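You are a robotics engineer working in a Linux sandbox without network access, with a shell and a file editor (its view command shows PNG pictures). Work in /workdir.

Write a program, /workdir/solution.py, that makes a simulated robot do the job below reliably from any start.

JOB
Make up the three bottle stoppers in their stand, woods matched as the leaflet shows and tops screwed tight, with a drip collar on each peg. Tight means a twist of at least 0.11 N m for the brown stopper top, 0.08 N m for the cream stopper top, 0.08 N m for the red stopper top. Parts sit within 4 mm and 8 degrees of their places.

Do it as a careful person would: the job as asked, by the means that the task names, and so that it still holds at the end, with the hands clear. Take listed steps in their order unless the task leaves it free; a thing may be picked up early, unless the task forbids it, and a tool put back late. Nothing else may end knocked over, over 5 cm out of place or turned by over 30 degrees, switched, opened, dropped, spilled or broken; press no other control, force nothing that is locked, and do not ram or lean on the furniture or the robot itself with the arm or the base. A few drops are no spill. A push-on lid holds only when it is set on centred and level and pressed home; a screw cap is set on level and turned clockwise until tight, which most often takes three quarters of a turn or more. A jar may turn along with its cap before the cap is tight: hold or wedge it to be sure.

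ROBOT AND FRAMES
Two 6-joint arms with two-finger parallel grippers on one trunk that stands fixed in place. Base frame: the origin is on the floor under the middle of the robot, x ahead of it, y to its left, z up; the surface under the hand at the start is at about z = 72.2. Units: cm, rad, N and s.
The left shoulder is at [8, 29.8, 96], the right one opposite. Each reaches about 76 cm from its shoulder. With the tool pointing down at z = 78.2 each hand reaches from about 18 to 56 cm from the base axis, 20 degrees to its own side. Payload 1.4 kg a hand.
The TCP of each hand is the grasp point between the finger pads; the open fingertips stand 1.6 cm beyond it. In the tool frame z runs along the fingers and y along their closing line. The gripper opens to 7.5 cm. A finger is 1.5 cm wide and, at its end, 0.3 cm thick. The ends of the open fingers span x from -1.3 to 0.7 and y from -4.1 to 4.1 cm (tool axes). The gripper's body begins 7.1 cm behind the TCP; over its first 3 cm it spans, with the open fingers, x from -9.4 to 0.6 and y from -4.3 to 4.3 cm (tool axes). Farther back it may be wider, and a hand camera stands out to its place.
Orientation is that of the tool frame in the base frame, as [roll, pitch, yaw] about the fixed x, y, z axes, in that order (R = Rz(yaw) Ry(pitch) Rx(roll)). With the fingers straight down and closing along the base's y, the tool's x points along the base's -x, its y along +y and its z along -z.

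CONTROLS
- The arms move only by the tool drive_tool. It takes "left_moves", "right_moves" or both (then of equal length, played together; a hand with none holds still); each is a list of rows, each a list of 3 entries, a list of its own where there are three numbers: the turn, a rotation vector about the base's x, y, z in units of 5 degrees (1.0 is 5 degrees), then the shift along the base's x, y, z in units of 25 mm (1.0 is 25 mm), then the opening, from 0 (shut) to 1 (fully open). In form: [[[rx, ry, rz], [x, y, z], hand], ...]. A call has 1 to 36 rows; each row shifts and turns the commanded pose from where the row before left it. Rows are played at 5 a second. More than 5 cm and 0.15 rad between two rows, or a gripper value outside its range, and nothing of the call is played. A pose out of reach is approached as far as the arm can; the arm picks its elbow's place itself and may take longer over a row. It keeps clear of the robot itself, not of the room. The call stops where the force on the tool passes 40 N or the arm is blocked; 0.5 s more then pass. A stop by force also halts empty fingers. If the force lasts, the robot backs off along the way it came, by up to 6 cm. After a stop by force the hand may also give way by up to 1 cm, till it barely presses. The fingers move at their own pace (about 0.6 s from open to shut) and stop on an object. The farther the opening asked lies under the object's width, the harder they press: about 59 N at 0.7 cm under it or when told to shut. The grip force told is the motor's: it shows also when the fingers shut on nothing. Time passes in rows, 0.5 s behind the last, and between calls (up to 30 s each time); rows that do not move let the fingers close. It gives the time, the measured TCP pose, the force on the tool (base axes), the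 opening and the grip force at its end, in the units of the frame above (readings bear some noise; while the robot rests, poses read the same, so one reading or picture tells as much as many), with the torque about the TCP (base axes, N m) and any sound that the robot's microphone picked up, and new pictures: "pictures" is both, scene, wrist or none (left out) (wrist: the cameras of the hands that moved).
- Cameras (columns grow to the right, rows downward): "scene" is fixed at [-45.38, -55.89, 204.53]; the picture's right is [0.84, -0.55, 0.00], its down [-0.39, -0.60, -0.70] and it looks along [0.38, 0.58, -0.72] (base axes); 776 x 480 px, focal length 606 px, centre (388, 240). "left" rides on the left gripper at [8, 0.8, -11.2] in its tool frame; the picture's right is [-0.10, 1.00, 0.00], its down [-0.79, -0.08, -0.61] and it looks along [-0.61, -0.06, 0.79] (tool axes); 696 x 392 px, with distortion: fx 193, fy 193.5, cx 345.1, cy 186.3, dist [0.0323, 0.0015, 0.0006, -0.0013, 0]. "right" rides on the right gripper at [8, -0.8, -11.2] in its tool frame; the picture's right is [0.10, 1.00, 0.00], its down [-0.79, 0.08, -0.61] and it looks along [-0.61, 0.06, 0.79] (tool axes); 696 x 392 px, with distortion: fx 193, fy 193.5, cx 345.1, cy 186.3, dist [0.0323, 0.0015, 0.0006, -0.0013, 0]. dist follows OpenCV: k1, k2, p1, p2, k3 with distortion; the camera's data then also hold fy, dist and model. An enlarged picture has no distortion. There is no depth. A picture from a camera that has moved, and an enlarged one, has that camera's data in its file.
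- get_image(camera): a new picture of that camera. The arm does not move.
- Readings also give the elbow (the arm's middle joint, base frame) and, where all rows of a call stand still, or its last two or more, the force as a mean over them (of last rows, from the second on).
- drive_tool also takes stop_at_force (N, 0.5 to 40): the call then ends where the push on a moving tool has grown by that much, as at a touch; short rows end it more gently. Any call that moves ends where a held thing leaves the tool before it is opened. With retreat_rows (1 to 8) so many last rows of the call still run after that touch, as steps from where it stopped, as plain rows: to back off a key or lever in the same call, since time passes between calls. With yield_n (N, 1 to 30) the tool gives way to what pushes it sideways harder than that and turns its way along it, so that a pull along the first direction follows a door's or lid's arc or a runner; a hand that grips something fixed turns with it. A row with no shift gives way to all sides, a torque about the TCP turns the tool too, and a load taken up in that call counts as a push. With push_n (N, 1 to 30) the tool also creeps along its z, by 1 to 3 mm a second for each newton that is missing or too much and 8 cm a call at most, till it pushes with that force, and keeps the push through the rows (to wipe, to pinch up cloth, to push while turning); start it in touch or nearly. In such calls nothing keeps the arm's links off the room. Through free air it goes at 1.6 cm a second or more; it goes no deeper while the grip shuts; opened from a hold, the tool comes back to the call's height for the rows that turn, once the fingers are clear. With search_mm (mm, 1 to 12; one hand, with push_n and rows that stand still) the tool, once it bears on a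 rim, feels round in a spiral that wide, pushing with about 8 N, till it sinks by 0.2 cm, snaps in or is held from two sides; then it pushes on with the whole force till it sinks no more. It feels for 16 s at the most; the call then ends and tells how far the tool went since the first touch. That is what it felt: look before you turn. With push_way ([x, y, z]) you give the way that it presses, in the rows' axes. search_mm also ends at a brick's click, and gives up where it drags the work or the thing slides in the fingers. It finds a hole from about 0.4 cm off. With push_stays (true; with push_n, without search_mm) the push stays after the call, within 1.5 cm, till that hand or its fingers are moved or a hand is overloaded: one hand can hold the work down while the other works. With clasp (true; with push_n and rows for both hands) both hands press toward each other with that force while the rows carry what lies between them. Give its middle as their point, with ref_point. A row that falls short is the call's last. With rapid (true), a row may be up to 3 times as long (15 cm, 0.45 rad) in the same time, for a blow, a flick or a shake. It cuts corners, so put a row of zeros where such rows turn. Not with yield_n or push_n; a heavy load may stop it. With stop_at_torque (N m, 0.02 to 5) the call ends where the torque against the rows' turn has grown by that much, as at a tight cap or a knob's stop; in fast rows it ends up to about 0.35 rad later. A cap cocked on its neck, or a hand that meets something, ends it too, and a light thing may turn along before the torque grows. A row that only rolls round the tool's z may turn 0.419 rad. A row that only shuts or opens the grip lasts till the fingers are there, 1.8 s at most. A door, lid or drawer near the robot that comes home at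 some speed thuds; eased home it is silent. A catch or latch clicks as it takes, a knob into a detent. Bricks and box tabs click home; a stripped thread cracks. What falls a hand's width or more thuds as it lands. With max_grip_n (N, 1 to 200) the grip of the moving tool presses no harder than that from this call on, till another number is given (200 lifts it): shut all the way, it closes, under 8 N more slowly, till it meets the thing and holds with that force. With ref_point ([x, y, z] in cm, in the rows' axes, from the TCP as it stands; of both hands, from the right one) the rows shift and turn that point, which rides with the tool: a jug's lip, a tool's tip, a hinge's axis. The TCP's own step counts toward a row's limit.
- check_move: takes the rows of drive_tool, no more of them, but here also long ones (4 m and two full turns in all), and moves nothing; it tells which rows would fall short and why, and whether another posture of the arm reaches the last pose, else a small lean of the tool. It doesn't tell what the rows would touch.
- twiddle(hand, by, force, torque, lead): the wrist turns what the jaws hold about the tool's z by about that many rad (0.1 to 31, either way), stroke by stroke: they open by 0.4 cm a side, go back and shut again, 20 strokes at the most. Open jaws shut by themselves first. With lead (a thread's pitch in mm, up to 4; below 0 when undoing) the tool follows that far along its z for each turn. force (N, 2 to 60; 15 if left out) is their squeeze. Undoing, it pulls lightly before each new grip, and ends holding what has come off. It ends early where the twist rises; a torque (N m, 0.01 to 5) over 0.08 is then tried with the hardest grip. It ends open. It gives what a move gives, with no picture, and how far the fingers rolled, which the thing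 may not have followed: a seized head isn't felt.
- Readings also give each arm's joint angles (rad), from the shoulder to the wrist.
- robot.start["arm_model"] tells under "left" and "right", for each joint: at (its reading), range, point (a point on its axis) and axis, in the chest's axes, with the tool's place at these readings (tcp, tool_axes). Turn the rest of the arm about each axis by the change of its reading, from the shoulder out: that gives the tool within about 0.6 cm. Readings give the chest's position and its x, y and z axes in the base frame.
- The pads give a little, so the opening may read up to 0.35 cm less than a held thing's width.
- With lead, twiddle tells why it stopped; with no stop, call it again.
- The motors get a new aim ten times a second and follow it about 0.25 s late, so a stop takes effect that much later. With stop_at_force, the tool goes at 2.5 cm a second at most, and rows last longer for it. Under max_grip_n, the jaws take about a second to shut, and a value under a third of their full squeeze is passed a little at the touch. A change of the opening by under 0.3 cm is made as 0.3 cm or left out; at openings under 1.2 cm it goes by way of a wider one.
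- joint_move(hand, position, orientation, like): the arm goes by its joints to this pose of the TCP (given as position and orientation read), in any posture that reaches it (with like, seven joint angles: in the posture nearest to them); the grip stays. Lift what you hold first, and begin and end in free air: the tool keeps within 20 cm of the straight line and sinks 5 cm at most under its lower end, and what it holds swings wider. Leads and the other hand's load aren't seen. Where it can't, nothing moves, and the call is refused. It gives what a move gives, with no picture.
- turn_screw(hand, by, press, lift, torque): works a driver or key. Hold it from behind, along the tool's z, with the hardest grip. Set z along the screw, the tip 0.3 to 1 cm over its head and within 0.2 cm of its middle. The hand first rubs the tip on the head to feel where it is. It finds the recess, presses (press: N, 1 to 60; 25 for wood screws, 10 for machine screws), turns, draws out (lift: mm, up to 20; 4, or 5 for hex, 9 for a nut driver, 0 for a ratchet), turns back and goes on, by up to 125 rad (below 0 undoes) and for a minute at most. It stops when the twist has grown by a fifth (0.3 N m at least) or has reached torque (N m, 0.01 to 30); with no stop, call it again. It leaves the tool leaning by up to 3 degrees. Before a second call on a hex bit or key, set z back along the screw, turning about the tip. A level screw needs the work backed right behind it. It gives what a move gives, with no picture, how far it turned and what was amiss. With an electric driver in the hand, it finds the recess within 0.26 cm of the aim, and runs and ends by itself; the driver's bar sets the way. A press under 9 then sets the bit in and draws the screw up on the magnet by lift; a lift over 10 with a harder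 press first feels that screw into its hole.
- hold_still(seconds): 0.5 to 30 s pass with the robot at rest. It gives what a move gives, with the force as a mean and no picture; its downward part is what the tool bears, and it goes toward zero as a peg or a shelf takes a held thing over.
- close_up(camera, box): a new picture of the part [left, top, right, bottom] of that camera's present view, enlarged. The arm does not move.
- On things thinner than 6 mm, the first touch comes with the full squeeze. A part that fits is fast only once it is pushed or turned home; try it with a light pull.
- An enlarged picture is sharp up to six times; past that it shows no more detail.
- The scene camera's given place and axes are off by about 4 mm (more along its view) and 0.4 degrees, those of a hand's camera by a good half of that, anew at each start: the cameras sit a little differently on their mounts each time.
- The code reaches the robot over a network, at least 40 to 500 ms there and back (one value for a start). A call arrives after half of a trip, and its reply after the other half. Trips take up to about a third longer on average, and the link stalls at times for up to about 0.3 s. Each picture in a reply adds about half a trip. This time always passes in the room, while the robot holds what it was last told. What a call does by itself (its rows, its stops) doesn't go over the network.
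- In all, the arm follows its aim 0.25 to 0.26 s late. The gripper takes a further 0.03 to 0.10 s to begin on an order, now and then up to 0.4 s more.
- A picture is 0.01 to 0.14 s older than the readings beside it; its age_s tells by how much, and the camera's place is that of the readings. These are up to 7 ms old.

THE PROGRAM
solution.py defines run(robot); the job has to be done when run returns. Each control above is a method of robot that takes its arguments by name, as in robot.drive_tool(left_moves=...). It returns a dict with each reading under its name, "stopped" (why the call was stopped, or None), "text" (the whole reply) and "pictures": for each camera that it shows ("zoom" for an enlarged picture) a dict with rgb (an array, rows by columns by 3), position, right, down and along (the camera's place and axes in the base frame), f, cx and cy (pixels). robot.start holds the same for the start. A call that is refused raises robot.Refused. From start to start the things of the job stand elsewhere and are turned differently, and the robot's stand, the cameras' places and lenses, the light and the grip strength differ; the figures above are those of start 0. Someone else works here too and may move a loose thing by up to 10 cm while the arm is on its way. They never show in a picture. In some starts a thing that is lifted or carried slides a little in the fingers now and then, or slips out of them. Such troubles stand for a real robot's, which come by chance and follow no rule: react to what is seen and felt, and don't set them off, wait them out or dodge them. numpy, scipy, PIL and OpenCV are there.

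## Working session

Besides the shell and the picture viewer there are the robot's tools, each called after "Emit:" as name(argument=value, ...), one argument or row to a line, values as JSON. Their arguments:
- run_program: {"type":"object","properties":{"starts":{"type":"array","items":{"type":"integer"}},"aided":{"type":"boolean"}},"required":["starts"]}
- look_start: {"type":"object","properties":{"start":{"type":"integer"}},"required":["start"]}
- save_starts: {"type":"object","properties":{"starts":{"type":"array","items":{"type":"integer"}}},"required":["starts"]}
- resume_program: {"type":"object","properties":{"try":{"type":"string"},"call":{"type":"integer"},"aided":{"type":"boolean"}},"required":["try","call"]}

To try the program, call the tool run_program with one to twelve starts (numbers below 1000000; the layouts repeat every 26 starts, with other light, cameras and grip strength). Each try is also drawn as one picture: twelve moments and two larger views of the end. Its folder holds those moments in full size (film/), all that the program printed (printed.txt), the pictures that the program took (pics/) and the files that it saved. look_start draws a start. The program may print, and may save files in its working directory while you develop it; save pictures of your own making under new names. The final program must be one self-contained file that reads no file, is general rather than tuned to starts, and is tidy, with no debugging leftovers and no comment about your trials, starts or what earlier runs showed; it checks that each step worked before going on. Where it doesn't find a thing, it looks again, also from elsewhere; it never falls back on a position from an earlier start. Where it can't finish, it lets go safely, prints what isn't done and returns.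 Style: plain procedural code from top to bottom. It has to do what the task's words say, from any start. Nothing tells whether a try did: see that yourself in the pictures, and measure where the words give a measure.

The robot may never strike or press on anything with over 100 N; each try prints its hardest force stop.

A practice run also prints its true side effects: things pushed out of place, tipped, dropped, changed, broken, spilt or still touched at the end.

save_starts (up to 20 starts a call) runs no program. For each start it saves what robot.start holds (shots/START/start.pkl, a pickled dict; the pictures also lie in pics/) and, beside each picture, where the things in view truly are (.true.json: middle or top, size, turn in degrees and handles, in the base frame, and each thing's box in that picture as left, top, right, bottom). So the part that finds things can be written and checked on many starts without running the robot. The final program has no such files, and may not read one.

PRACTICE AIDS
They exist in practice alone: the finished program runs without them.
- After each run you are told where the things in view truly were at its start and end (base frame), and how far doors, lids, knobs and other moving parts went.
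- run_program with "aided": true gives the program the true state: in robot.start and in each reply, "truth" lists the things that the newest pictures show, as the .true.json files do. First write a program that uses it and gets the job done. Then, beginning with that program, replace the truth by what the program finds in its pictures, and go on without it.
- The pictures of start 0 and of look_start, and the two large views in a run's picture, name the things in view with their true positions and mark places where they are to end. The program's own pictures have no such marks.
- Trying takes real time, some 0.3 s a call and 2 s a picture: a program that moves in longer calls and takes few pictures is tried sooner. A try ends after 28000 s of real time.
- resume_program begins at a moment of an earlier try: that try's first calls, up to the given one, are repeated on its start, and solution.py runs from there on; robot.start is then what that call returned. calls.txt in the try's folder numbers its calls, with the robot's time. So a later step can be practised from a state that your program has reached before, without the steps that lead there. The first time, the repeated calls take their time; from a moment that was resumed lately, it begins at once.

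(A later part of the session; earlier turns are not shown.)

```bash
cd /workdir && cat src/a_base.py src/b_vision.py
```

```text
"""Makes up three bottle stoppers in their stand and puts a drip collar on each peg.

Lengths are in cm. Unless said otherwise, places are in the board frame: its origin is the middle of the
parts board's top face, x points away from the robot, y to its left and z up. The hand cameras tie each
arm to that frame: every picture of the board, rack and stand refines a model of the arm's errors.
"""
import itertools
import math

import cv2
import numpy as np
from scipy.spatial.transform import Rotation

UP = np.array([0.0, 0.0, 1.0])
SIDE = {'left': 1.0, 'right': -1.0}
OTHER = {'left': 'right', 'right': 'left'}

# The robot: joint ranges, and what a hand carries, in tool axes.
JOINT_LOW = np.array([-2.58, -1.53, 0.42, -1.535, 0.035, -2.059])
JOINT_HIGH = np.array([3.01, 2.05, 3.05, 1.535, 3.106, 2.059])
WRIST_TO_TCP = np.array([4.4, 0.0, 16.63])
POINTING_DOWN = np.diag([-1.0, 1.0, -1.0])
FULL_OPENING = 7.5
FULL_GRIP = 59
# In the base frame: the beam that bears the arms, and how thick a shoulder is.
BEAM = (np.array([-30.0, -43.0, 0.0]), np.array([16.0, 43.0, 85.5]))
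SHOULDER_RADIUS = 5.5

# The furniture of the job.
BOARD_HEIGHT = 73.4
TABLE = -1.2
BOARD = (np.array([-16.0, -40.0, TABLE]), np.array([16.0, 40.0, 0.0]))
RACK = (np.array([-8.8, 20.7, 0.0]), np.array([8.8, 24.3, 4.0]))
STAND = (np.array([-4.0, -13.5, 0.0]), np.array([4.0, 13.5, 4.2]))
LEAFLET = (np.array([-0.2, -21.3, -0.6]), np.array([14.0, 21.3, 30.2]))
LEAFLET_LEAN = math.radians(29.4)
HOLES = {'left': 5.8, 'middle': 0.0, 'right': -5.8}
PEGS = {'left': 11.0, 'right': -11.0}

# The leaflet's woods for each hole: the ring's, then the top's.
WOODS = {'left': ('cream', 'brown'), 'middle': ('red', 'cream'), 'right': ('brown', 'red')}
KIT = ([('cone', 'steel')] * 3 + [('ring', ring) for ring, _ in WOODS.values()]
       + [(top + ' top', top) for _, top in WOODS.values()] + [('collar', 'red')] * 2)

# The parts are solids of revolution: rows of radius and height, from the end that goes down.
BORE = [(0, 1.5), (0.4, 1.5), (0.4, 0)]
PROFILES = {
    'cone': [(0, 0), (0.23, 0), (0.95, 3.0), (1.0, 3.8), (1.24, 3.8), (1.24, 5.2), (0.39, 5.2), (0.39, 7.75),
             (0.3, 7.9), (0, 7.9)],
    'ring': [(0.44, 0), (1.58, 0), (1.58, 1.6), (0.44, 1.6)],
    'collar': [(1.62, 0), (2.38, 0), (2.38, 2.0), (1.62, 2.0)],
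    'red top': BORE + [(1.29, 0), (1.33, 0.35), (1.52, 0.7), (1.65, 1.4), (1.7, 2.1), (1.69, 2.8), (1.56, 3.4),
                       (1.39, 3.7), (0, 3.7)],
    'brown top': BORE + [(1.29, 0), (1.28, 0.3), (1.13, 0.7), (1.17, 1.1), (1.39, 1.5), (1.7, 2.1), (1.79, 2.75),
                         (1.67, 3.35), (1.32, 3.9), (0.71, 4.29), (0, 4.4)],
    'cream top': BORE + [(1.3, 0), (1.555, 0.55), (1.69, 1.3), (1.7, 2.1), (1.58, 2.9), (1.345, 3.7), (1.01, 4.35),
                         (0.58, 4.78), (0, 4.9)],
    'peg': [(0, 0), (1.5, 0), (1.5, 2.15), (1.3, 2.4), (0, 2.4)]}
# A stopper is a cone, a ring and a top in one; its top stands higher while it is loose.
TOP_HEIGHTS = {f'{state} {wood} stopper': (wood + ' top', height)
               for _, wood in WOODS.values() for state, height in (('loose', 7.2), ('tight', 6.8))}
PROFILES.update({shape: PROFILES['cone'][:6] + [(1.58, 5.2), (1.58, height)]
                 + [(r, z + height) for r, z in PROFILES[top][len(BORE):]] for shape, (top, height) in TOP_HEIGHTS.items()})
CONE_BANDS = (1.9, 2.0, 2.4, 2.5, 2.9, 3.0)

# For each kind of part: how high its foot is on its seat, and how high where it first meets the hole, stud or peg.
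SEATED = {'cone': 0.4, 'ring': 5.6, 'top': 7.65, 'stopper': 0.4, 'collar': 4.2}
ENTRY = {'cone': 4.2, 'ring': 8.3, 'top': 8.3, 'stopper': 4.2, 'collar': 6.5}

world = {}
arms = {}


class Trouble(Exception):
    """A step did not work out; the caller looks again and tries anew."""


# ---------------------------------------------------------------- geometry

def unit(v):
    return v / (np.linalg.norm(v, axis=-1, keepdims=True) + 1e-12)


def rotation(vector):
    """The matrix of a rotation vector, or the matrices of rows of them."""
    vector = np.array(vector, float)
    return cv2.Rodrigues(vector)[0] if vector.ndim == 1 else Rotation.from_rotvec(vector).as_matrix()


def rotation_vector(matrix):
    skew = np.array([matrix[2, 1] - matrix[1, 2], matrix[0, 2] - matrix[2, 0], matrix[1, 0] - matrix[0, 1]])
    if np.trace(matrix) < -0.99:
        return cv2.Rodrigues(np.array(matrix))[0].ravel()
    return unit(skew) * math.atan2(np.linalg.norm(skew), np.trace(matrix) - 1)


def about_axis(axis, angle):
    """The matrix (or matrices) of a turn about the x (0), y (1) or z (2) axis."""
    a, b = (axis + 1) % 3, (axis + 2) % 3
    matrix = np.zeros(np.shape(angle) + (3, 3))
    matrix[..., axis, axis] = 1
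    matrix[..., a, a] = matrix[..., b, b] = np.cos(angle)
    matrix[..., b, a] = np.sin(angle)
    matrix[..., a, b] = -matrix[..., b, a]
    return matrix


def about_x(angle):
    return about_axis(0, angle)


def about_y(angle):
    return about_axis(1, angle)


def about_z(angle):
    return about_axis(2, angle)


def tool_axes(heading, lean):
    """Tool axes with a level closing line; the fingers lean from straight down toward the heading (degrees)."""
    return about_z(np.radians(heading)) @ about_y(-np.radians(lean)) @ POINTING_DOWN


def direction(heading, tilt):
    """The unit vector that is tilted from straight up toward the heading (degrees)."""
    return about_z(np.radians(heading)) @ about_y(np.radians(tilt)) @ UP


def angle_between(a, b):
    return math.degrees(math.atan2(np.linalg.norm(np.cross(a, b)), np.dot(a, b)))


def swing(a, b):
    """The shortest rotation that takes direction a to direction b."""
    pivot = np.cross(a, b)
    if np.linalg.norm(pivot) < 1e-6:
        pivot = np.cross(a, [0.3, 0.9, 0.1])
    return rotation(unit(pivot) * math.radians(angle_between(a, b)))


def compose(a, b):
    """Pose b, given in frame a. A pose is a pair of a position and a matrix of axes, or of stacks of them."""
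    return a[0] + (a[1] @ b[0][..., None])[..., 0], a[1] @ b[1]


def inverse(a):
    back = np.swapaxes(a[1], -1, -2)
    return -(back @ a[0][..., None])[..., 0], back


def shifted(pose, step):
    return pose[0] + step, pose[1]


def turned(pose, point, matrix):
    return point + matrix @ (pose[0] - point), matrix @ pose[1]


def difference(a, b):
    """The shift and the rotation vector that lead from pose a to pose b."""
    return np.r_[b[0] - a[0], rotation_vector(b[1] @ a[1].T)]


def nudged(pose, change):
    return pose[0] + change[:3], rotation(change[3:6]) @ pose[1]


def doubt_along(axes, shifts, turns):
    """The covariance of a pose whose spreads are given along the axes."""
    both = np.kron(np.eye(2), axes)
    return both @ np.diag(np.square([*shifts, *turns])) @ both.T


def box_distance(points, box):
    out = np.maximum(box[0] - points, points - box[1])
    return np.linalg.norm(np.maximum(out, 0), axis=-1) + np.minimum(out.max(-1), 0)


def in_stand_axes(points):
    return (points - world['stand'][0]) @ world['stand'][1]


def surface_height(points, margin=0.0):
    """The height of the table, the board, the rack or the stand under each point."""
    height = np.full(points.shape[:-1], TABLE)
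    for places, (low, high) in ((points, BOARD), (points, RACK), (in_stand_axes(points), STAND)):
        height[((places[..., :2] > low[:2] + margin) & (places[..., :2] < high[:2] - margin)).all(-1)] = high[2]
    return height


def furniture_distance(points):
    return np.min([points[..., 2] - TABLE, box_distance(points, BOARD), box_distance(points, RACK),
                   box_distance(in_stand_axes(points), STAND)], 0)


def on_stand(y, z):
    return compose(world['stand'], (np.array([0.0, y, z]), np.eye(3)))


def kind(shape):
    return shape.split()[-1]


def seat_pose(shape, place):
    """The pose of a part at the left, middle or right place for its kind."""
    return on_stand((PEGS if shape == 'collar' else HOLES)[place], SEATED[kind(shape)])


def stack_at(place):
    """The parts that sit at a hole, from the bottom up."""
    stack = [part for part in world['parts'] if part['place'] == place and part['shape'] != 'collar']
    return sorted(stack, key=lambda part: SEATED[kind(part['shape'])])


# ---------------------------------------------------------------- the arms' kinematics and errors

def link_frames(hand, q, errors=None):
    """The frames from the arm's foot to its TCP; errors holds a small shift and turn ahead of each joint."""
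    side, q = SIDE[hand], q.T
    links = [(about_z(-side * q[0]), (2, 0, 0)), (about_y(q[1]), (0, 0, 26.4)),
             (about_y(q[2] - math.pi / 2), (24.5, 0, 6)), (about_y(q[3] - math.pi / 2), (0, 0, -7.4)),
             (about_x(side * (q[4] - math.pi / 2)), (0, 0, 0)), (about_z(side * q[5]) @ POINTING_DOWN, WRIST_TO_TCP)]
    position, axes = np.array([6, 30 * side, 96.0]), np.eye(3)
    frames = []
    for i, (turn, offset) in enumerate(links):
        if errors is not None:
            position, axes = position + axes @ errors[i, :3], axes @ rotation(errors[i, 3:])
        frames.append((position, axes))
        axes = axes @ turn
        position = position + axes @ offset
    return frames + [(position, axes)]


def solve_joints(hand, pose):
    """The joint angles for a pose (or many) as the motors read it; not numbers beyond the arm's length."""
    side = SIDE[hand]
    x, y, z = np.moveaxis(pose[0] - pose[1] @ WRIST_TO_TCP - (6, 30 * side, 96.0), -1, 0)
    swivel = np.arctan2(y, x)
    m = np.moveaxis(about_z(-swivel) @ pose[1] @ POINTING_DOWN, (-2, -1), (0, 1))
    pitch, yaw, roll = np.arctan2(m[0, 2], m[2, 2]), np.arcsin(np.clip(-m[1, 2], -1, 1)), np.arctan2(m[1, 0], m[1, 1])
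    out, high = np.hypot(x, y) - 2 + 7.4 * np.sin(pitch), z + 7.4 * np.cos(pitch)
    forearm = math.hypot(24.5, 6)
    bend = (out ** 2 + high ** 2 - 26.4 ** 2 - forearm ** 2) / (2 * 26.4 * forearm)
    bend = np.arccos(np.where(np.abs(bend) <= 1, bend, np.nan))
    upper = np.arctan2(out, high) - np.arctan2(forearm * np.sin(bend), 26.4 + forearm * np.cos(bend))
    elbow = bend + math.atan2(6, 24.5)
    return np.stack([-side * swivel, upper, elbow, pitch + math.pi - upper - elbow,
                     side * yaw + math.pi / 2, side * roll], -1)


def joint_room(q):
    """How far the joints are from their ends. A nearly straight elbow gains little reach, so its room counts half."""
    return np.nan_to_num(np.minimum((q - JOINT_LOW) * (1, 1, 0.5, 1, 1, 1), JOINT_HIGH - q).min(-1), nan=-1.0)


def correction(hand, q):
    """The pose that takes what the motors read at these angles to the true place in the board frame."""
    return compose(link_frames(hand, q, arms[hand]['errors'])[-1], inverse(link_frames(hand, q)[-1]))


def shoulder(hand):
    return np.array([6, 30 * SIDE[hand], 96.0]) + arms[hand]['errors'][0, :3]


def in_base_frame(hand, points):
    return (points - shoulder(hand)) @ rotation(arms[hand]['errors'][0, 3:]) + (6, 30 * SIDE[hand], 96.0)


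def body_distance(points):
    """How far points are from the robot's beam and shoulders."""
    points = in_base_frame('left', points)
    x, y, z = np.moveaxis(points, -1, 0)
    to_shoulder = np.hypot(np.hypot(x - 6, np.abs(y) - 30), np.maximum(z - 96, 0)) - SHOULDER_RADIUS
    return np.minimum(box_distance(points, BEAM), to_shoulder)


def rough_joints(hand, pose):
    """The joint angles that bring the TCP about to a true pose (or many), heeding the chief errors only."""
    errors = arms[hand]['errors']
    q = solve_joints(hand, (in_base_frame(hand, pose[0]), rotation(-errors[0, 3:]) @ pose[1]))
    return q - (0, errors[1, 4], errors[2, 4], errors[3, 4], SIDE[hand] * errors[4, 3], SIDE[hand] * errors[5, 5])


def reach(hand, pose):
    """The joint angles and the reading that bring the TCP truly to a pose."""
    q = rough_joints(hand, pose)
    for _ in range(3):
        reading = compose(inverse(correction(hand, q if np.isfinite(q).all() else arms[hand]['q'])), pose)
        q = solve_joints(hand, reading)
    return q, reading


def tool_pose(hand):
    return compose(correction(hand, arms[hand]['q']), arms[hand]['reading'])


def expected_eye(hand, q, given):
    """The true pose of a hand camera whose given pose was read at q, and how it depends on the errors."""
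    errors = arms[hand]['errors']
    frames = link_frames(hand, q, errors)
    position, axes = compose(frames[-1], compose(inverse(link_frames(hand, q)[-1]), given))
    tool = frames[-1][1]
    position, axes = position + tool @ errors[6, :3], rotation(tool @ errors[6, 3:]) @ axes
    slopes = np.zeros((6, 7, 6))
    for i, (origin, frame) in enumerate(frames[:-1] + [(position, tool)]):
        slopes[:3, i, :3] = frame if i else np.eye(3)
        slopes[:3, i, 3:] = np.cross(frame.T, position - origin).T
        slopes[3:, i, 3:] = frame
    return (position, axes), slopes.reshape(6, 42)


def calibrate(hand):
    """Fits the arm's errors to the camera poses that were measured so far; later ones count for more."""
    arm = arms[hand]
    spread = np.tile([0.12, 0.12, 0.12, 0.008, 0.008, 0.008], (7, 1))
    spread[0] = arm['foot_spread']
    spread[3, 4], spread[4, 3], spread[5, 5], spread[5, 2] = 0.06, 0.04, 0.07, 0.4
    spread[6] = *arm['mount_spread'], 0.005, 0.005, 0.005
    mean = np.zeros((7, 6))
    mean[0] = arm['foot']
    mean[6, :3] = arm['mount']
    for _ in range(3 if len(arm['sightings']) < 8 else 1):
        matrix = np.diag(spread.ravel() ** -2.0)
        vector = matrix @ (mean - arm['errors']).ravel()
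        for age, (q, given, seen, information) in enumerate(arm['sightings'][::-1]):
            eye, slopes = expected_eye(hand, q, given)
            noise = np.diag([0.03 ** 2] * 3 + [0.0012 ** 2] * 3) * (1 + age / 6)
            weight = np.linalg.inv(np.linalg.inv(information) + noise)
            miss = difference(eye, seen)
            weight /= 1 + (miss @ weight @ miss) / 40 * (len(arm['sightings']) >= 8)
            matrix += slopes.T @ weight @ slopes
            vector += slopes.T @ weight @ miss
        arm['doubt'] = np.linalg.inv(matrix)
        arm['errors'] = arm['errors'] + (arm['doubt'] @ vector).reshape(7, 6)


# ---------------------------------------------------------------- talking to the robot

def take_readings(reply):
    for hand, arm in arms.items():
        if hand + '_position' in reply:
            roll, pitch, yaw = reply[hand + '_orientation']
            arm['reading'] = np.array(reply[hand + '_position'], float), about_z(yaw) @ about_y(pitch) @ about_x(roll)
            arm['q'] = np.delete(np.array(reply[hand + '_joint angles'], float), 2)
            arm['width'] = reply[hand + '_width']


def call(control, **arguments):
    try:
        reply = getattr(world['robot'], control)(**arguments)
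    except world['robot'].Refused as refusal:
        raise Trouble(f'{control} was refused: {refusal}') from refusal
    take_readings(reply)
    dev_call(control, arguments, reply)  #dev
    return reply


def begin(robot):
< truncated lines 360-385 >
...)).tolist(), (s[:3] / 2.5).tolist(), share] for s in steps]
    for first in range(0, len(rows), 36):
        reply = call('drive_tool', pictures='none', **{hand + '_moves': rows[first:first + 36]}, **options)
        if reply['stopped']:
            arm['aim'] = arm['reading']
            raise Trouble(f"the {hand} arm was stopped: {reply['stopped']}")
    arm['aim'] = aims[-1]
    return reply
# ---------------------------------------------------------------- cameras

def make_view(picture):
    u, _, v = np.linalg.svd(np.array([picture['right'], picture['down'], picture['along']], float).T)
    return dict(eye=(np.array(picture['position'], float), u @ v), rgb=picture['rgb'],
                focal=np.array([picture['f'], picture.get('fy', picture['f'])]),
                centre=np.array([picture['cx'], picture['cy']]), lens=np.array(picture.get('dist', [0.0] * 5)),
                smooth=cv2.GaussianBlur(picture['rgb'].astype(np.float32), (0, 0), 0.8),
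                blocked=np.zeros(picture['rgb'].shape[:2], np.uint8), gradients={}, enlarged=False)


def bend_rays(view, x, y):
    k1, k2, p1, p2 = view['lens'][:4]
    r2 = x * x + y * y
    gain = 1 + k1 * r2 + k2 * r2 * r2
    return x * gain + 2 * p1 * x * y + p2 * (r2 + 2 * x * x), y * gain + p1 * (r2 + 2 * y * y) + 2 * p2 * x * y


def project(view, points, eye=None):
    position, axes = eye or view['eye']
    local = (points - position) @ axes
    depth = np.maximum(local[..., 2], 0.25 * np.linalg.norm(local, axis=-1))
    return np.stack(bend_rays(view, local[..., 0] / depth, local[..., 1] / depth), -1) * view['focal'] + view['centre']


def rays(view, pixels):
    goal = (pixels - view['centre']) / view['focal']
    flat = goal.copy()
    for _ in range(12):
        flat += 0.7 * (goal - np.stack(bend_rays(view, flat[..., 0], flat[..., 1]), -1))
    return unit(np.concatenate([flat, np.ones_like(flat[..., :1])], -1) @ view['eye'][1].T)


def sample(image, pixels):
    flat = pixels.reshape(-1, 2).astype(np.float32)
    rows = np.resize(flat, (len(flat) // 512 + 1, 512, 2)) if len(flat) else np.zeros((1, 512, 2), np.float32)
    values = cv2.remap(image, rows[..., 0], rows[..., 1], cv2.INTER_LINEAR, borderMode=cv2.BORDER_REPLICATE)
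    return values.reshape(-1, *image.shape[2:])[:len(flat)].reshape(*pixels.shape[:-1], *image.shape[2:])


def in_frame(view, pixels):
    high, wide = view['blocked'].shape
    inside = (pixels > 3).all(-1) & (pixels < (wide - 4, high - 4)).all(-1)
    return inside & (sample(view['blocked'], pixels) == 0)


def in_picture(view, points):
    return in_frame(view, project(view, points))


def behind_box(origin, points, box):
    with np.errstate(divide='ignore', invalid='ignore'):
        a, b = (box[0] + 0.05 - origin) / (points - origin), (box[1] - 0.05 - origin) / (points - origin)
    enter, leave = np.minimum(a, b).max(-1), np.maximum(a, b).min(-1)
    return (enter < leave) & (enter < 0.995) & (leave > 0)


def in_sight(view, points):
    """Which points the picture shows, with the hand, the board, the rack and the stand in the way."""
    origin = view['eye'][0]
    hidden = behind_box(origin, points, RACK) | behind_box(origin, points, BOARD)
    return in_picture(view, points) & ~hidden & ~behind_box(in_stand_axes(origin), in_stand_axes(points), STAND)


def hand_view(hand, picture):
    """A hand camera's picture, placed by the arm's model, with the pixels that the gripper covers marked."""
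    view = make_view(picture)
    arm = arms[hand]
    view.update(hand=hand, q=arm['q'], given=view['eye'], width=arm['width'], reading=arm['reading'],
                tool=tool_pose(hand))
    view['eye'] = expected_eye(hand, arm['q'], view['given'])[0]
    half = arm['width'] / 2
    solids = [list(itertools.product((1.6, -9.4), (-6.3, 6.3), (-5.7, -9.0))),
              list(itertools.product((1.0, -8.0), (-4.5, 4.5), (-9.0, -14.0)))]
    for side in (-1, 1):
        solids.append([(x, side * (half + out), z) for x, z, thick in
                       ((0.9, 1.8, 0.5), (-0.7, 1.8, 0.5), (0.9, -4.5, 2.6), (0.9, -6.0, 2.6), (-9.4, -4.2, 1.0))
                       for out in (-0.05, thick)])
    for corners in solids:
        pixels = project(view, view['tool'][0] + np.array(corners) @ view['tool'][1].T)
        cv2.fillConvexPoly(view['blocked'], cv2.convexHull(np.round(pixels).astype(np.int32)), 255)
    return view


def unmasked(view):
    """The view for a thing that lies between the fingers."""
    return dict(view, blocked=np.zeros_like(view['blocked']))


def photograph(hand):
    return hand_view(hand, call('get_image', camera=hand)['pictures'][hand])


def board_grey(view):
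    if 'grey' not in view:
        points = np.array([(x, y, 0.0) for x in np.arange(-15, 15.1, 1.5) for y in np.arange(-39, 39.1, 1.5)])
        seen = sample(view['smooth'], project(view, points[in_sight(view, points)]))
        view['grey'] = np.median(seen, 0) if len(seen) > 40 else None
    return view['grey']


def close_up(view, point, radius):
    """An enlarged picture round a point, taken from where the view was taken."""
    size = np.array(view['blocked'].shape[::-1], float)
    half = size / size[1] * np.clip(1.15 * radius * view['focal'][0] / np.linalg.norm(point - view['eye'][0])
                                    / (unit(point - view['eye'][0]) @ view['eye'][1][:, 2]) ** 2, size[1] / 12, size[1] / 3)
    centre = np.clip(project(view, point), half, size - half)
    box = [int(round(v)) for v in (*(centre - half), *(centre + half))]
    zoom = hand_view(view['hand'], call('close_up', camera=view['hand'], box=box)['pictures']['zoom'])
    return dict(zoom, grey=board_grey(view), enlarged=True)


# ---------------------------------------------------------------- edges

def edge_normals(view, points, tangents):
    pixels = project(view, points)
    along = unit(project(view, points + 0.02 * tangents) - pixels)
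    return pixels, np.stack([along[:, 1], -along[:, 0]], -1)


def find_edges(view, pixels, normals, span):
    """How far along each normal the likeliest edge lies within span pixels, and how strong it is."""
    offsets = np.arange(-math.ceil(span) - 1, math.ceil(span) + 1.1, 0.5)
    along = np.stack([-normals[:, 1], normals[:, 0]], -1)[:, None]
    line = pixels[:, None] + offsets[None, :, None] * normals[:, None]
    profile = sum(sample(view['smooth'], line + k * along) for k in (-1.5, 0, 1.5)) / 3
    steep = np.linalg.norm(profile[:, 2:] - profile[:, :-2], axis=2) * 100 / (50 + profile[:, 1:-1].mean(2))
    before, here, after = steep[:, :-2], steep[:, 1:-1], steep[:, 2:]
    offsets = offsets[2:-2]
    merit = np.minimum(here, 25) * (here >= before) * (here > after) * np.exp(-(offsets / span) ** 2)
    pick = np.arange(len(pixels)), merit.argmax(1)
    finer = 0.25 * (before[pick] - after[pick]) / np.minimum(before[pick] - 2 * here[pick] + after[pick], -1e-6)
    return offsets[pick[1]] + np.clip(finer, -0.5, 0.5), here[pick] * (merit[pick] > 0)


def robust_step(slopes, offsets, trust, scale, stiffness, pull):
    """The change that moves a model onto its edges, heeding strays little, and what the edges tell of it."""
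    change = np.zeros(len(pull))
    for _ in range(5):
        weight = trust / (1 + ((offsets - slopes @ change) / scale) ** 2)
        information = slopes.T @ (slopes * weight[:, None])
        change = np.linalg.solve(information + stiffness, slopes.T @ (weight * offsets) + stiffness @ pull)
    return change, information, offsets - slopes @ change


def box_edges(box, step, with_foot=False):
    """Rows of point, tangent and the two faces' normals along the edges of a box."""
    rows = []
    for axis, ends in itertools.product(range(3), itertools.product((0, 1), repeat=2)):
        across = [i for i in range(3) if i != axis]
        if across[1] == 2 and ends[1] == 0 and not with_foot:
            continue
        count = max(1, int((box[1][axis] - box[0][axis]) / step))
        for share in (np.arange(count) + 0.5) / count:
            point = box[0] + share * (box[1] - box[0])
            point[across] = [box[end][i] for i, end in zip(across, ends)]
            rows.append(np.r_[point, np.eye(3)[axis], np.ravel([np.eye(3)[i] * (2 * e - 1) for i, e in zip(across, ends)])])
    return np.array(rows)


def hole_edges(centre, radius):
    return np.array([np.r_[centre + radius * direction(a, 90), direction(a + 90, 90), UP, UP] for a in range(0, 360, 24)])


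BOARD_EDGES = np.vstack([box_edges(BOARD, 1.0), box_edges(RACK, 0.8)]
                        + [hole_edges(np.array([x, 22.5, 4.0]), 0.98) for x in (-7, 0, 7)])
STAND_EDGES = np.vstack([box_edges(STAND, 0.6)] + [hole_edges(np.array([0, y, 4.2]), 0.95) for y in HOLES.values()])


def placed_edges(edges, pose):
    edges = (edges.reshape(-1, 3) @ pose[1].T).reshape(-1, 12)
    edges[:, :3] += pose[0]
    return edges


def stand_edges():
    return placed_edges(STAND_EDGES, world['stand'])


def visible_edges(view, edges):
    back = unit(view['eye'][0] - edges[:, :3])
    facing = np.maximum((back * edges[:, 6:9]).sum(1), (back * edges[:, 9:]).sum(1))
    return edges[(facing > 0.05) & in_sight(view, edges[:, :3])]


def track(view, spans, expected, doubt):
    """Moves the view's eye till the furniture fits the picture; tells the number and share of edges met."""
    everything = np.vstack([BOARD_EDGES, stand_edges()])
    stiffness = np.linalg.inv(doubt)
    for span in spans:
        edges = visible_edges(view, everything)
        if len(edges) < 25:
            return 0, 0.0, None
        pixels, normals = edge_normals(view, edges[:, :3], edges[:, 3:6])
        offsets, strength = find_edges(view, pixels, normals, span)
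        moved = project(view, edges[:, :3], nudged_eyes(view['eye'], 1e-4 * np.eye(6)))
        slopes = ((moved - pixels) * normals).sum(2).T / 1e-4
        change, information, rest = robust_step(slopes, offsets, 1.0 * (strength > 4), 0.17 * span, stiffness,
                                                difference(view['eye'], expected))
        view['eye'] = nudged(view['eye'], change)
    met = (strength > 4) & (np.abs(rest) < 0.7)
    return met.sum(), met.mean(), information + np.diag([0.1] * 3 + [10] * 3)


def nudged_eyes(eye, changes):
    return eye[0] + changes[:, None, :3], rotation(changes[:, 3:]) @ eye[1]


def best_changes(view, changes, blur, count):
    """Those changes of the camera's pose that lay the furniture's edges on the strongest gradients."""
    soft = cv2.GaussianBlur(view['smooth'], (0, 0), blur) * blur
    free = cv2.erode(np.uint8(view['blocked'] == 0), np.ones((5, 5), np.uint8), borderValue=0)[..., None]
    edges = np.vstack([BOARD_EDGES, stand_edges()])[::2]
    eyes = nudged_eyes(view['eye'], changes)
    pixels = project(view, edges[:, :3], eyes)
    along = unit(project(view, edges[:, :3] + 0.02 * edges[:, 3:6], eyes) - pixels)
    across = (sample(cv2.Sobel(soft, -1, 1, 0) * free, pixels) * along[..., 1:]
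              - sample(cv2.Sobel(soft, -1, 0, 1) * free, pixels) * along[..., :1])
    back = eyes[0] - edges[:, :3]
    front = np.maximum((back * edges[:, 6:9]).sum(2), (back * edges[:, 9:]).sum(2)) > 0
    scores = (np.minimum(np.linalg.norm(across, axis=2), 120) * front).sum(1)
    return changes[np.argsort(scores)[::-1][:count]]


def scatter(doubt, count):
    """Changes that cover a covariance, the first of them zero."""
    draws = np.random.default_rng(0).standard_normal((count, len(doubt)))
    draws[0] = 0
    return draws @ np.linalg.cholesky(doubt).T


def sight(view):
    """Measures where a hand's picture was taken from and refines the arm's model with it."""
    hand = view['hand']
    expected, slopes = expected_eye(hand, view['q'], view['given'])
    doubt = slopes @ arms[hand]['doubt'] @ slopes.T + np.diag([0.12 ** 2] * 3 + [0.005 ** 2] * 3)
    blur = np.sqrt(np.trace(doubt[:3, :3]) + 400 * np.trace(doubt[3:, 3:]))
    view['eye'] = expected
    starts, spans = np.zeros((1, 6)), (5, 3, 2, 2)
    if blur > 0.6:
        starts, spans = scatter(doubt, 800), (12, 8, 8, 6, 5, 4, 3, 2, 2)
        if blur > 8:
            shifts = [np.r_[x, y, 0, 0, 0, yaw] for x in np.arange(-16, 16.1, 2) for y in np.arange(-20, 20.1, 2)
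                      for yaw in (-0.1, 0, 0.1)]
            leans = scatter(np.diag([0.5, 0.5, 0.5, 0.04, 0.04, 0.04]) ** 2, 60)
            leans[:, :3] += np.cross(leans[:, 3:], [0, 0, expected[0][2]] - 0.7 * expected[0][2] * expected[1][:, 2] * (1, 1, 0))
            starts = (best_changes(view, np.array(shifts), 6, 50)[:, None] + leans).reshape(-1, 6)
        starts = np.vstack([np.zeros(6), best_changes(view, starts, 3, 4 if blur <= 8 else 10)])
    trials = []
    for start in starts:
        view['eye'] = nudged(expected, start)
        trials.append((*track(view, spans, expected, doubt), view['eye']))
    count, share, information, seen = max(trials, key=lambda trial: trial[0] * trial[1])
    miss = difference(expected, seen)
    good = count > (120 if blur > 2 else 40) and share > 0.6 and miss @ np.linalg.solve(doubt, miss) < 30
    dev_log('sight', hand, good, round(blur, 2), count, round(share, 2), miss * [1, 1, 1, 57, 57, 57], miss @ np.linalg.solve(doubt, miss))  #dev
    if good:
        arms[hand]['sightings'] = arms[hand]['sightings'][-59:] + [(view['q'], view['given'], seen, information)]
        calibrate(hand)
    view['eye'] = expected_eye(hand, view['q'], view['given'])[0]
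    view['tool'] = compose(correction(hand, view['q']), view['reading'])
    return good


def measure_mount(hand, views):
    """Finds how the camera sits on the hand from the dark fingertips, against the brightest of the pictures."""
    bright = np.max([view['smooth'].max(2) for view in views], 0)
    view = views[0]
    eye = compose(inverse(view['reading']), view['given'])
    tips = np.array([[0.65, side * (view['width'] / 2 + 0.17), 1.57] for side in (-1, 1)])
    seen = []
    for pixel in project(view, tips, eye):
        patch = sample(bright, pixel + np.stack(np.meshgrid(np.arange(-18, 18, 0.25), np.arange(-14, 22, 0.25)), -1))
        low, high = np.percentile(patch, (3, 60))
        labels = cv2.connectedComponents(np.uint8(patch < (low + high) / 2))[1]
        rows, columns = np.nonzero((labels > 0) & np.isin(labels, labels[-1]))
        if high < low + 40 or len(rows) == 0 or rows.min() == 0:
            return
        seen.append(pixel + (columns[rows < rows.min() + 12].mean() / 4 - 18, rows.min() / 4 - 14))
    mount = np.zeros(3)
    for _ in range(3):
        pixels = project(view, tips, shifted(eye, mount))
        slopes = np.array([(project(view, tips, shifted(eye, mount + 0.01 * e)) - pixels).ravel() / 0.01 for e in np.eye(3)])
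        mount += np.linalg.lstsq(slopes.T, (seen - pixels).ravel(), rcond=None)[0]
    dev_log('mount', hand, mount, (seen - pixels).ravel(), arms[hand]['errors'][6, :3])  #dev
    if np.linalg.norm(mount) < 1.0:
        arms[hand].update(mount=mount, mount_spread=np.full(3, 0.04))
        calibrate(hand)
```

```bash
cd /workdir && sed -n 355,392p src/a_base.py && cat src/c_parts.py src/c_search.py
```

```text
    dev_call(control, arguments, reply)  #dev
    return reply


def begin(robot):
    world.clear()
    world.update(robot=robot, stand=(np.array([6.0, 0.0, 0.0]), np.eye(3)), leaflet=None, surveys=0, failed=[], grasp=None,
                 parts=[dict(shape=shape, wood=wood, pose=None, place=None, sure=True) for shape, wood in KIT])
    for hand in SIDE:
        arms[hand] = dict(errors=np.zeros((7, 6)), sightings=[], mount=np.zeros(3), mount_spread=np.full(3, 0.25),
                          foot=np.array([-47, 0, -BOARD_HEIGHT, 0, 0, 0]), opening=FULL_OPENING, held=None,
                          foot_spread=np.array([20, 20, 0.7, 0.008, 0.008, 0.1]))
        calibrate(hand)
    take_readings(robot.start)
    for arm in arms.values():
        arm['aim'] = arm['reading']


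def drive(hand, readings, pace=1.0, rests=1, **options):
    """Drives the aim through poses given as readings; tells the reply of the last call."""
    arm = arms[hand]
    share = float(np.clip(arm['opening'] / FULL_OPENING, 0, 1))
    stops = [arm['aim']] + list(readings)
    legs = [difference(a, b) for a, b in zip(stops, stops[1:])]
    marks = np.cumsum([0] + [max(np.linalg.norm(leg[:3]) / 3.8, np.linalg.norm(leg[3:]) / 0.14, 1e-6) / pace for leg in legs])
    aims = stops[:1]
    for mark in np.linspace(0, marks[-1], math.ceil(marks[-1]) + 1)[1:]:
        i = min(np.searchsorted(marks, mark), len(legs)) - 1
        aims.append(nudged(stops[i], legs[i] * (mark - marks[i]) / (marks[i + 1] - marks[i])))
    steps = [difference(a, b) for a, b in zip(aims, aims[1:])] + [np.zeros(6)] * rests
    rows = [[(s[3:] / math.radians(5)).tolist(), (s[:3] / 2.5).tolist(), share] for s in steps]
    for first in range(0, len(rows), 36):
        reply = call('drive_tool', pictures='none', **{hand + '_moves': rows[first:first + 36]}, **options)
        if reply['stopped']:
            arm['aim'] = arm['reading']
            raise Trouble(f"the {hand} arm was stopped: {reply['stopped']}")
    arm['aim'] = aims[-1]
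    return reply
# ---------------------------------------------------------------- the look of a part

def distance_table(profile):
    """The distance to a solid of revolution, by height (from -8) and radius, in steps of a millimetre."""
    corners = np.float32(np.add(profile, (0, 8)))
    return np.array([[-cv2.pointPolygonTest(corners, (r / 10, z / 10), True) for r in range(90)] for z in range(240)])


def outline_table(profile, bands):
    """Where a solid may show edges: rows of radius, height and normals along its sides, and round its rims."""
    corners = np.array(profile, float)
    steps = np.roll(corners, -1, 0) - corners
    normals = unit(steps[:, ::-1] * (1, -1))
    sides, rims = [], []
    for corner, step, before, after in zip(corners, steps, np.roll(normals, 1, 0), normals):
        count = round(np.linalg.norm(step) / 0.3) if after[0] > 0.15 else 0
        sides += [(*corner + step * (i + 0.5) / count, *after, way) for i in range(count) for way in (-1, 1)]
        circles = [(corner, before, before @ after < 0.8)] if corner[0] > 0 else []
        circles += [(corner + step * (z - corner[1]) / step[1], after, True) for z in bands if 0 < z - corner[1] < step[1]]
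        for place, normal, sharp in circles:
            count = round(place[0] * 2 * math.pi / 0.33)
            rims += [(*place, *normal, *after, sharp, 2 * math.pi * (i + 0.5) / count) for i in range(count)]
    return np.array(sides), np.array(rims)


DISTANCES = {shape: distance_table(profile) for shape, profile in PROFILES.items()}
OUTLINES = {shape: outline_table(profile, CONE_BANDS if kind(shape) in ('cone', 'stopper') else ())
            for shape, profile in PROFILES.items()}


def local_distance(points, shape):
    rows = np.clip(np.rint(points[..., 2] * 10) + 80, 0, 239).astype(int)
    radius = np.hypot(points[..., 0], points[..., 1])
    return DISTANCES[shape][rows, np.minimum(np.rint(radius * 10), 89).astype(int)] + np.maximum(radius - 8.9, 0)


def part_distance(points, shape, pose):
    return local_distance((points - pose[0]) @ pose[1], shape)


def length(shape):
    return max(z for _, z in PROFILES[shape])


def middle(shape, pose):
    return pose[0] + pose[1][..., 2] * length(shape) / 2


def reversed_pose(shape, pose):
    return compose(pose, (length(shape) * UP, about_x(math.pi)))


def round_axis(radius, height, angle):
    return np.stack(np.broadcast_arrays(radius * np.cos(angle), radius * np.sin(angle), height), -1)


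def skin(shape):
    """Points all round a part, in its own frame."""
    return np.vstack([round_axis(r, z, np.arange(12) * math.pi / 6) for r, z in PROFILES[shape] if r > 0])


def outline(shape, pose, origin):
    """The points and tangents of a part's edges as seen from origin, and which of them it does not hide itself."""
    sides, rims = OUTLINES[shape]
    eye = ((origin - pose[0])[..., None, :] @ pose[1])
    far, bearing, high = np.hypot(eye[..., 0], eye[..., 1]) + 1e-6, np.arctan2(eye[..., 1], eye[..., 0]), eye[..., 2]
    r, z, out, up, way = sides.T
    graze = (out * r + up * (z - high)) / (out * far)
    angle = bearing + way * np.arccos(np.clip(graze, -1, 1))
    points, tangents, shown = [round_axis(r, z, angle)], [round_axis(-up, out, angle)], [np.abs(graze) < 1]
    r, z, out, up, next_out, next_up, sharp, angle = rims.T
    one, two = [a * (far * np.cos(angle) - r) + b * (high - z) > 0 for a, b in ((out, up), (next_out, next_up))]
    points.append(round_axis(r, z, bearing + angle))
    tangents.append(round_axis(1, 0, bearing + angle + math.pi / 2))
    shown.append((one != two) | (one & (sharp > 0)))
    points, shown = np.concatenate(points, -2), np.concatenate(shown, -1)
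    back = unit(eye - points)
    for step in (0.25, 0.5, 0.9, 1.4, 2.0, 2.7, 3.5, 4.5, 5.5):
        shown &= local_distance(points + step * back, shape) > -0.06
    axes = np.swapaxes(pose[1], -1, -2)
    return pose[0][..., None, :] + points @ axes, np.concatenate(tangents, -2) @ axes, shown


def hidden_by(others, points, origin):
    """Which points lie behind any of the other things, given as shape and pose."""
    hidden = np.zeros(len(points), bool)
    back = unit(origin - points)
    for shape, pose in others:
        nearest = ((middle(shape, pose) - points) * back).sum(1)
        steps = np.maximum(nearest[:, None] + np.arange(-4, 4.1, 0.4), 0.3)
        hidden |= (part_distance(points[:, None] + steps[..., None] * back[:, None], shape, pose) < 0.03).any(1)
    return hidden


def fit_edges(edges_of, pose, views, doubt, spans):
    """Moves a thing from its expected pose till its edges fit the pictures, searching so many cm to either side.

    Each of several pictures may be a little off. Tells the pose, the share of edges met and their number.
    """
    expected, slips = pose, np.zeros((len(views), 3))
    stiffness = np.eye(6 + slips.size) / (0.07 if len(views) > 1 else 1e-3) ** 2
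    stiffness[:6, :6] = np.linalg.inv(doubt)
    share, count = 0.0, 0
    for span in spans:
        slopes, rows = [], []
        for i, view in enumerate(views):
            points, tangents = edges_of(shifted(pose, slips[i]), view)
            if len(points) < 8:
                continue
            pixels, normals = edge_normals(view, points, tangents)
            across = ((project(view, points + 1e-3 * np.eye(3)[:, None]) - pixels) * normals).sum(2).T / 1e-3
            scale = np.linalg.norm(across, axis=1)
            offsets, strength = find_edges(view, pixels, normals, max(span * np.median(scale), 1.5))
            noise = np.hypot(0.4, 0.012 * scale)
            slopes.append(np.c_[across, np.cross(points - pose[0], across), np.kron(np.eye(len(views))[i], across)]
                          / noise[:, None])
            rows.append(np.c_[offsets / noise, np.clip(strength / 6 - 0.3, 0, 1), np.maximum(span * scale, 1.5) / noise])
        if not rows:
            break
        offsets, trust, width = np.vstack(rows).T
        change, _, rest = robust_step(np.vstack(slopes), offsets, 0.3 * trust, 0.3 * width, stiffness,
                                      np.r_[difference(pose, expected), -slips.ravel()])
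        pose, slips = nudged(pose, change), slips + change[6:].reshape(-1, 3)
        share, count = (trust * np.exp(-(rest / 2) ** 2)).mean(), len(rest)
    return pose, share, count


def fit_part(shape, pose, views, doubt, spans=(0.5, 0.5, 0.4, 0.3, 0.25, 0.2, 0.15, 0.15), others=()):
    """Fits a part to the pictures; the doubt is about its middle, and the others may hide some of it."""
    to_foot = -length(shape) / 2 * UP, np.eye(3)
    others = [other for other in others if np.linalg.norm(other[1][0] - pose[0]) < 12]

    def edges_of(centre, view):
        points, tangents, shown = outline(shape, compose(centre, to_foot), view['eye'][0])
        shown &= in_sight(view, points) & ~hidden_by(others, points, view['eye'][0])
        return points[shown], tangents[shown]

    centre, share, count = fit_edges(edges_of, (middle(shape, pose), pose[1]), views, doubt, spans)
    return compose(centre, to_foot), share, count
# ---------------------------------------------------------------- finding the parts

# The ways that each shape may lie: the tilt of its axis, and into how many headings that is split.
POSTURES = {'cone': ((0, 1), (64, 30), (77, 30), (91, 30)), 'ring': ((0, 1), (36, 10), (65, 12), (90, 16)),
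            'collar': ((0, 1), (26, 10), (60, 12), (90, 16)), 'red top': ((0, 1), (80, 14), (105, 14), (180, 1)),
            'brown top': ((0, 1), (72, 18), (100, 18)), 'cream top': ((0, 1), (70, 14), (90, 18), (110, 14))}
POSTURES.update({shape: ((75, 45), (84, 45)) for shape in TOP_HEIGHTS})

# The woods and the steel against the grey board: logarithms of red to green, green to blue and brightness.
COLOURS = {'red': (0.72, 0.18, -0.45), 'brown': (0.3, 0.2, -0.57), 'cream': (0.06, 0.11, 0.35), 'steel': (0.03, 0.0, -0.2)}
COLOUR_SPREADS = {'red': (0.13, 0.1, 0.2), 'brown': (0.06, 0.08, 0.2), 'cream': (0.04, 0.05, 0.22), 'steel': (0.06, 0.07, 0.4)}


def known_things(but=()):
    """The shapes and poses of the pegs and of the parts whose places are known."""
    return ([('peg', on_stand(y, STAND[1][2])) for y in PEGS.values()]
            + [(part['shape'], part['pose']) for part in world['parts']
               if part['pose'] is not None and not any(part is other for other in but)])


def gradients(view, blur):
    """The products of a picture's gradients across and down, relative to its brightness."""
    if blur not in view['gradients']:
        soft = cv2.GaussianBlur(view['smooth'], (0, 0), blur)
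        gain = 100 / (50 + soft.mean(2, keepdims=True)) * math.hypot(blur, 1.1) / 8
        across, down = cv2.Sobel(soft, -1, 1, 0) * gain, cv2.Sobel(soft, -1, 0, 1) * gain
        view['gradients'][blur] = np.dstack([(across * across).sum(2), (across * down).sum(2), (down * down).sum(2)])
    return view['gradients'][blur]


def search_on_table(score, centre, spread):
    """The x, y and turn within the spread round a centre that get the best score."""
    draws = np.random.default_rng(0).uniform(-1, 1, (9000, 3))
    trials = centre + draws * spread
    for count, shrink in ((12, 0.1), (6, 0.03), (3, 0.01)):
        best = trials[np.argsort(-score(trials))[:count]]
        trials = (best[:, None] + draws[:150] * spread * shrink).reshape(-1, 3)
    scores = score(trials)
    return trials[scores.argmax()], scores.max()


def find_leaflet(views):
    """Finds the leaflet's easel as the white sheet behind the board."""
    rim = [(way, z) for way in (-1, 1) for z in np.arange(1, 20, 2.0) / 15 - 1] + [(y, -1) for y in np.arange(-0.95, 1, 0.1)]
    inner, outer = [np.array([(0, y * (21.06 + out), 15 + z * (15 + out)) for y, z in rim]) for out in (-0.5, 0.5)]
    views = [view for view in views if in_picture(view, np.array([[27, y, 1.0] for y in range(-20, 21, 5)])).sum() > 2]

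    def frames(trials):
        return trials * (1, 1, 0) + (TABLE + 0.63) * UP, about_z(trials[..., 2]) @ about_y(LEAFLET_LEAN)

    def score(trials):
        places, axes = frames(trials)
        total = np.zeros(len(trials))
        for view in views:
            pixels = [project(view, places[:, None] + points @ np.swapaxes(axes, 1, 2)) for points in (inner, outer)]
            white, beside = [sample(view['smooth'], p)[..., 2] for p in pixels]
            free = in_frame(view, pixels[0]) & in_frame(view, pixels[1])
            total += (np.clip((white - beside) / (white + beside + 40), -0.15, 0.15) * free).sum(1)
        return total

    best, merit = search_on_table(score, np.array([26.0, 0, 0]), np.array([9, 22, 0.45]))
    dev_log('leaflet', best, merit, len(views))  #dev
    if merit > 3:
        world['leaflet'] = frames(best)


def busy_pixels(view, known):
    """Where a picture shows edges that no known thing accounts for, and where it can't tell."""
    tensor = gradients(view, 0.7)
    busy = np.clip(np.sqrt(tensor[..., 0] + tensor[..., 2]) / 8 - 0.6, 0, 1)
    edges = visible_edges(view, np.vstack([BOARD_EDGES, stand_edges(), box_edges(RACK, 1.0, True),
                                           placed_edges(box_edges(STAND, 1.0, True), world['stand'])]))
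    for a, b in zip(*[np.int32(np.rint(project(view, edges[:, :3] + way * edges[:, 3:6]))) for way in (-0.55, 0.55)]):
        cv2.line(busy, a, b, 0, 5)
    covered = view['blocked'].copy()
    solids = [pose[0] + skin(shape) @ pose[1].T for shape, pose in known]
    if world['leaflet'] is not None:
        sheet = np.array([(0, y, z) for y in np.linspace(-21.3, 21.3, 9) for z in (-0.9, 5, 10, 15)])
        solids.append(world['leaflet'][0] + sheet @ world['leaflet'][1].T)
    for points in solids:
        ahead = points[unit(points - view['eye'][0]) @ view['eye'][1][:, 2] > 0.3]
        if len(ahead) > 2:
            cv2.fillConvexPoly(covered, cv2.convexHull(np.int32(np.rint(project(view, ahead)))), 255)
    busy[cv2.dilate(covered, np.ones((7, 7), np.uint8)) > 0] = 0
    return busy, covered


def busy_spots(views, known):
    """Places on the board and the table where the pictures agree on something lying or standing, the surest first."""
    grid = np.stack(np.meshgrid(np.arange(-18.5, 32, 0.25), np.arange(-52, 58, 0.25), [0.0], indexing='ij'), -1)[:, :, 0]
    grid[..., 2] = surface_height(grid)
    total, weight = np.zeros((2, 3) + grid.shape[:2])
    for view in views:
        busy, covered = busy_pixels(view, known)
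        for level, height in enumerate((1.3, 3.5, 6.3)):
            points = grid + height * UP
            pixels, far = project(view, points), np.linalg.norm(points - view['eye'][0], axis=-1)
            seen = np.float32(in_sight(view, points) & (far < 55) & (sample(covered, pixels) == 0))
            shown = cv2.GaussianBlur(seen, (0, 0), 5)
            density = cv2.GaussianBlur(sample(busy, pixels) * seen, (0, 0), 5) / (shown + 0.01) * 25 / far
            trust = shown ** 3 * (25 / far) ** 2
            total[level] += trust * np.log(1 + density / 0.02)
            weight[level] += trust
    low, half_way, high = total / (weight + 0.2)
    vote = np.float32(np.maximum(low, 1.1 * np.minimum(half_way, high)))
    vote -= 0.8 * np.maximum(*[cv2.morphologyEx(vote, cv2.MORPH_OPEN, np.ones(line, np.uint8)) for line in ((1, 99), (99, 1))])
    world['vote'] = vote  #dev
    peaks = (vote == cv2.dilate(vote, np.ones((13, 13), np.uint8))) & (vote > 0.5)
    return list(grid[peaks][np.argsort(-vote[peaks])] + 1.4 * UP)


def best_views(views, point, count):
    """The sharpest pictures of a place, each from another side."""
    around = point + np.array([[0, 0, 0], [2, 0, 0], [-2, 0, 0], [0, 2, 0], [0, -2, 0], [0, 0, 3]])
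    merits = [in_sight(view, around).mean() ** 3 * view['focal'][0] / np.linalg.norm(view['eye'][0] - point) for view in views]
    chosen = []
    for i in np.argsort(merits)[::-1]:
        if merits[i] > 1 and all(np.linalg.norm(views[i]['eye'][0] - other['eye'][0]) > 2 for other in chosen):
            chosen.append(views[i])
    return chosen[:count]


def likely_poses(shape, spot, views, count):
    """The resting poses round a spot in which a shape lays its edges on the strongest gradients, with their scores."""
    axes = np.array([about_z(2 * math.pi * i / ways) @ about_y(math.radians(tilt))
                     for tilt, ways in POSTURES[shape] for i in range(ways)])
    half = axes[:, :, 2] * length(shape) / 2
    reach_out = max(2.0, 0.38 * length(shape))
    steps = np.array([(x, y, 0.0) for x in np.arange(-reach_out, reach_out + 0.1, 0.4)
                      for y in np.arange(-reach_out, reach_out + 0.1, 0.4) if math.hypot(x, y) < reach_out + 0.2])
    hull = skin(shape)[::2] @ np.swapaxes(axes, 1, 2) - half[:, None]
    centres = spot * (1, 1, 0) + steps + np.zeros((len(axes), 1, 1))
    centres[..., 2] = (surface_height(centres[:, :, None] + hull[:, None], 0.3) - hull[:, None, :, 2]).max(-1)
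    usual = np.median(centres, 1)
    scores = np.zeros(centres.shape[:2])
    for view in views:
        points, tangents, shown = outline(shape, (usual - half, axes), view['eye'][0])
        which = np.nonzero(shown & in_sight(view, points) & (np.arange(shown.shape[1]) % 2 == 0))
        pixels, normals = edge_normals(view, points[which], tangents[which])
        shifts = project(view, centres) - project(view, usual)[:, None]
        blur = float(np.clip(round(0.13 * view['focal'][0] / np.linalg.norm(view['eye'][0] - spot)), 1, 8))
        tensor = sample(gradients(view, blur), np.float32(pixels)[:, None] + np.float32(shifts)[which[0]])
        x, y = np.float32(normals.T)[:, :, None]
        across = tensor[..., 0] * x * x + 2 * tensor[..., 1] * x * y + tensor[..., 2] * y * y
        strength = np.sqrt(np.maximum(3 * across - 2 * (tensor[..., 0] + tensor[..., 2]), 0))
        scores += np.float32(which[0] == np.arange(len(axes))[:, None]) @ (strength / (strength + 7) - 0.3)
    best = []
    for i in np.argsort(-scores.max(1)):
        if len(best) < count and all(angle_between(axes[i, :, 2], pose[1][:, 2]) > 40 for _, pose in best):
            best.append((scores[i].max(), (centres[i, scores[i].argmax()] - half[i], axes[i])))
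    return best


def colour_of(shape, pose, views):
    """The colour of a part's outer faces that look up, against the board's grey."""
    corners = np.array(PROFILES[shape], float)
    steps = np.roll(corners, -1, 0) - corners
    angles = np.arange(16) * math.pi / 8
    faces = [(corner + step * share, unit(step[::-1] * (1, -1))) for corner, step in zip(corners, steps)
             for share in (0.35, 0.65) if step[1] >= 0 and np.linalg.norm(step) > 0.5]
    points = pose[0] + np.vstack([round_axis(*place, angles) for place, _ in faces]) @ pose[1].T
    normals = np.vstack([round_axis(*normal, angles) for _, normal in faces]) @ pose[1].T
    colours = []
    for view in views:
        good = ((unit(view['eye'][0] - points) * normals).sum(1) > 0.35) & in_sight(view, points)
        good &= normals[:, 2] > min(0.4, normals[good, 2].max(initial=0) - 0.1)
        if good.sum() > 4 and board_grey(view) is not None:
            red, green, blue = np.log((np.median(sample(view['smooth'], project(view, points[good])), 0) + 3)
                                      / board_grey(view))
            colours.append((red - green, green - blue, (red + green + blue) / 3))
    return np.median(colours, 0) if colours else None


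def colour_miss(colour, wood):
    return 3.0 if colour is None else float(np.linalg.norm((colour - COLOURS[wood]) / COLOUR_SPREADS[wood]))


LOOSE = np.diag([0.5, 0.5, 0.3, 0.2, 0.2, 0.2]) ** 2
ENOUGH = {'cone': 0.32, 'ring': 0.45, 'top': 0.45, 'stopper': 0.32, 'collar': 0.45}


def candidates(views, wanted, known, spots):
    """Fitted parts of the wanted kinds at the spots, the most convincing first."""
    found = []
    for spot in spots:
        near = best_views(views, spot, 4)
        guesses = [(score, shape, pose) for shape in sorted({shape for shape, _ in wanted})
                   for score, pose in likely_poses(shape, spot, near, 3)] if len(near) > 1 else []
        for score, shape, pose in guesses:
            if score <= max(0.0, 0.25 * max(guess[0] for guess in guesses)):
                continue
            pose, share, count = fit_part(shape, pose, near, LOOSE, others=known)
            colour = colour_of(shape, pose, near)
            for wood in {wood for kind, wood in wanted if kind == shape}:
                miss = 0.0 if kind(shape) == 'stopper' else colour_miss(colour, wood)
                merit = share * min(1.0, count / 120) - 0.07 * max(0.0, miss - 2) - 0.005 * miss
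                found.append((merit - ENOUGH[kind(shape)], shape, wood, pose))
    return sorted(found, key=lambda fit: -fit[0])


def rests_freely(shape, pose):
    """Whether a part at this pose lies on something and sinks into nothing."""
    points = np.vstack([pose[0] + skin(shape) @ pose[1].T, middle(shape, pose)])
    gap = furniture_distance(points).min()
    for other, place in known_things():
        gap = min(gap, part_distance(points, other, place).min())
        if np.linalg.norm(middle(other, place) - middle(shape, pose)) < 1.4:
            return False
    return -0.45 < gap < 0.5


def lost_parts():
    return [part for part in world['parts'] if part['pose'] is None and all(arm['held'] is not part for arm in arms.values())]


def recognise(views, spots):
    """Gives the lost parts the poses of what is found at the spots."""
    wanted = [(part['shape'], part['wood']) for part in lost_parts()]
    for merit, shape, wood, pose in candidates(views, wanted, known_things(), spots):
        takers = [part for part in lost_parts() if (part['shape'], part['wood']) == (shape, wood)]
        if merit > 0 and takers and rests_freely(shape, pose):
            takers[0]['pose'] = pose
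            dev_log('found', wood, shape, middle(shape, pose), 'axis', pose[1][:, 2], 'merit', merit)  #dev
```

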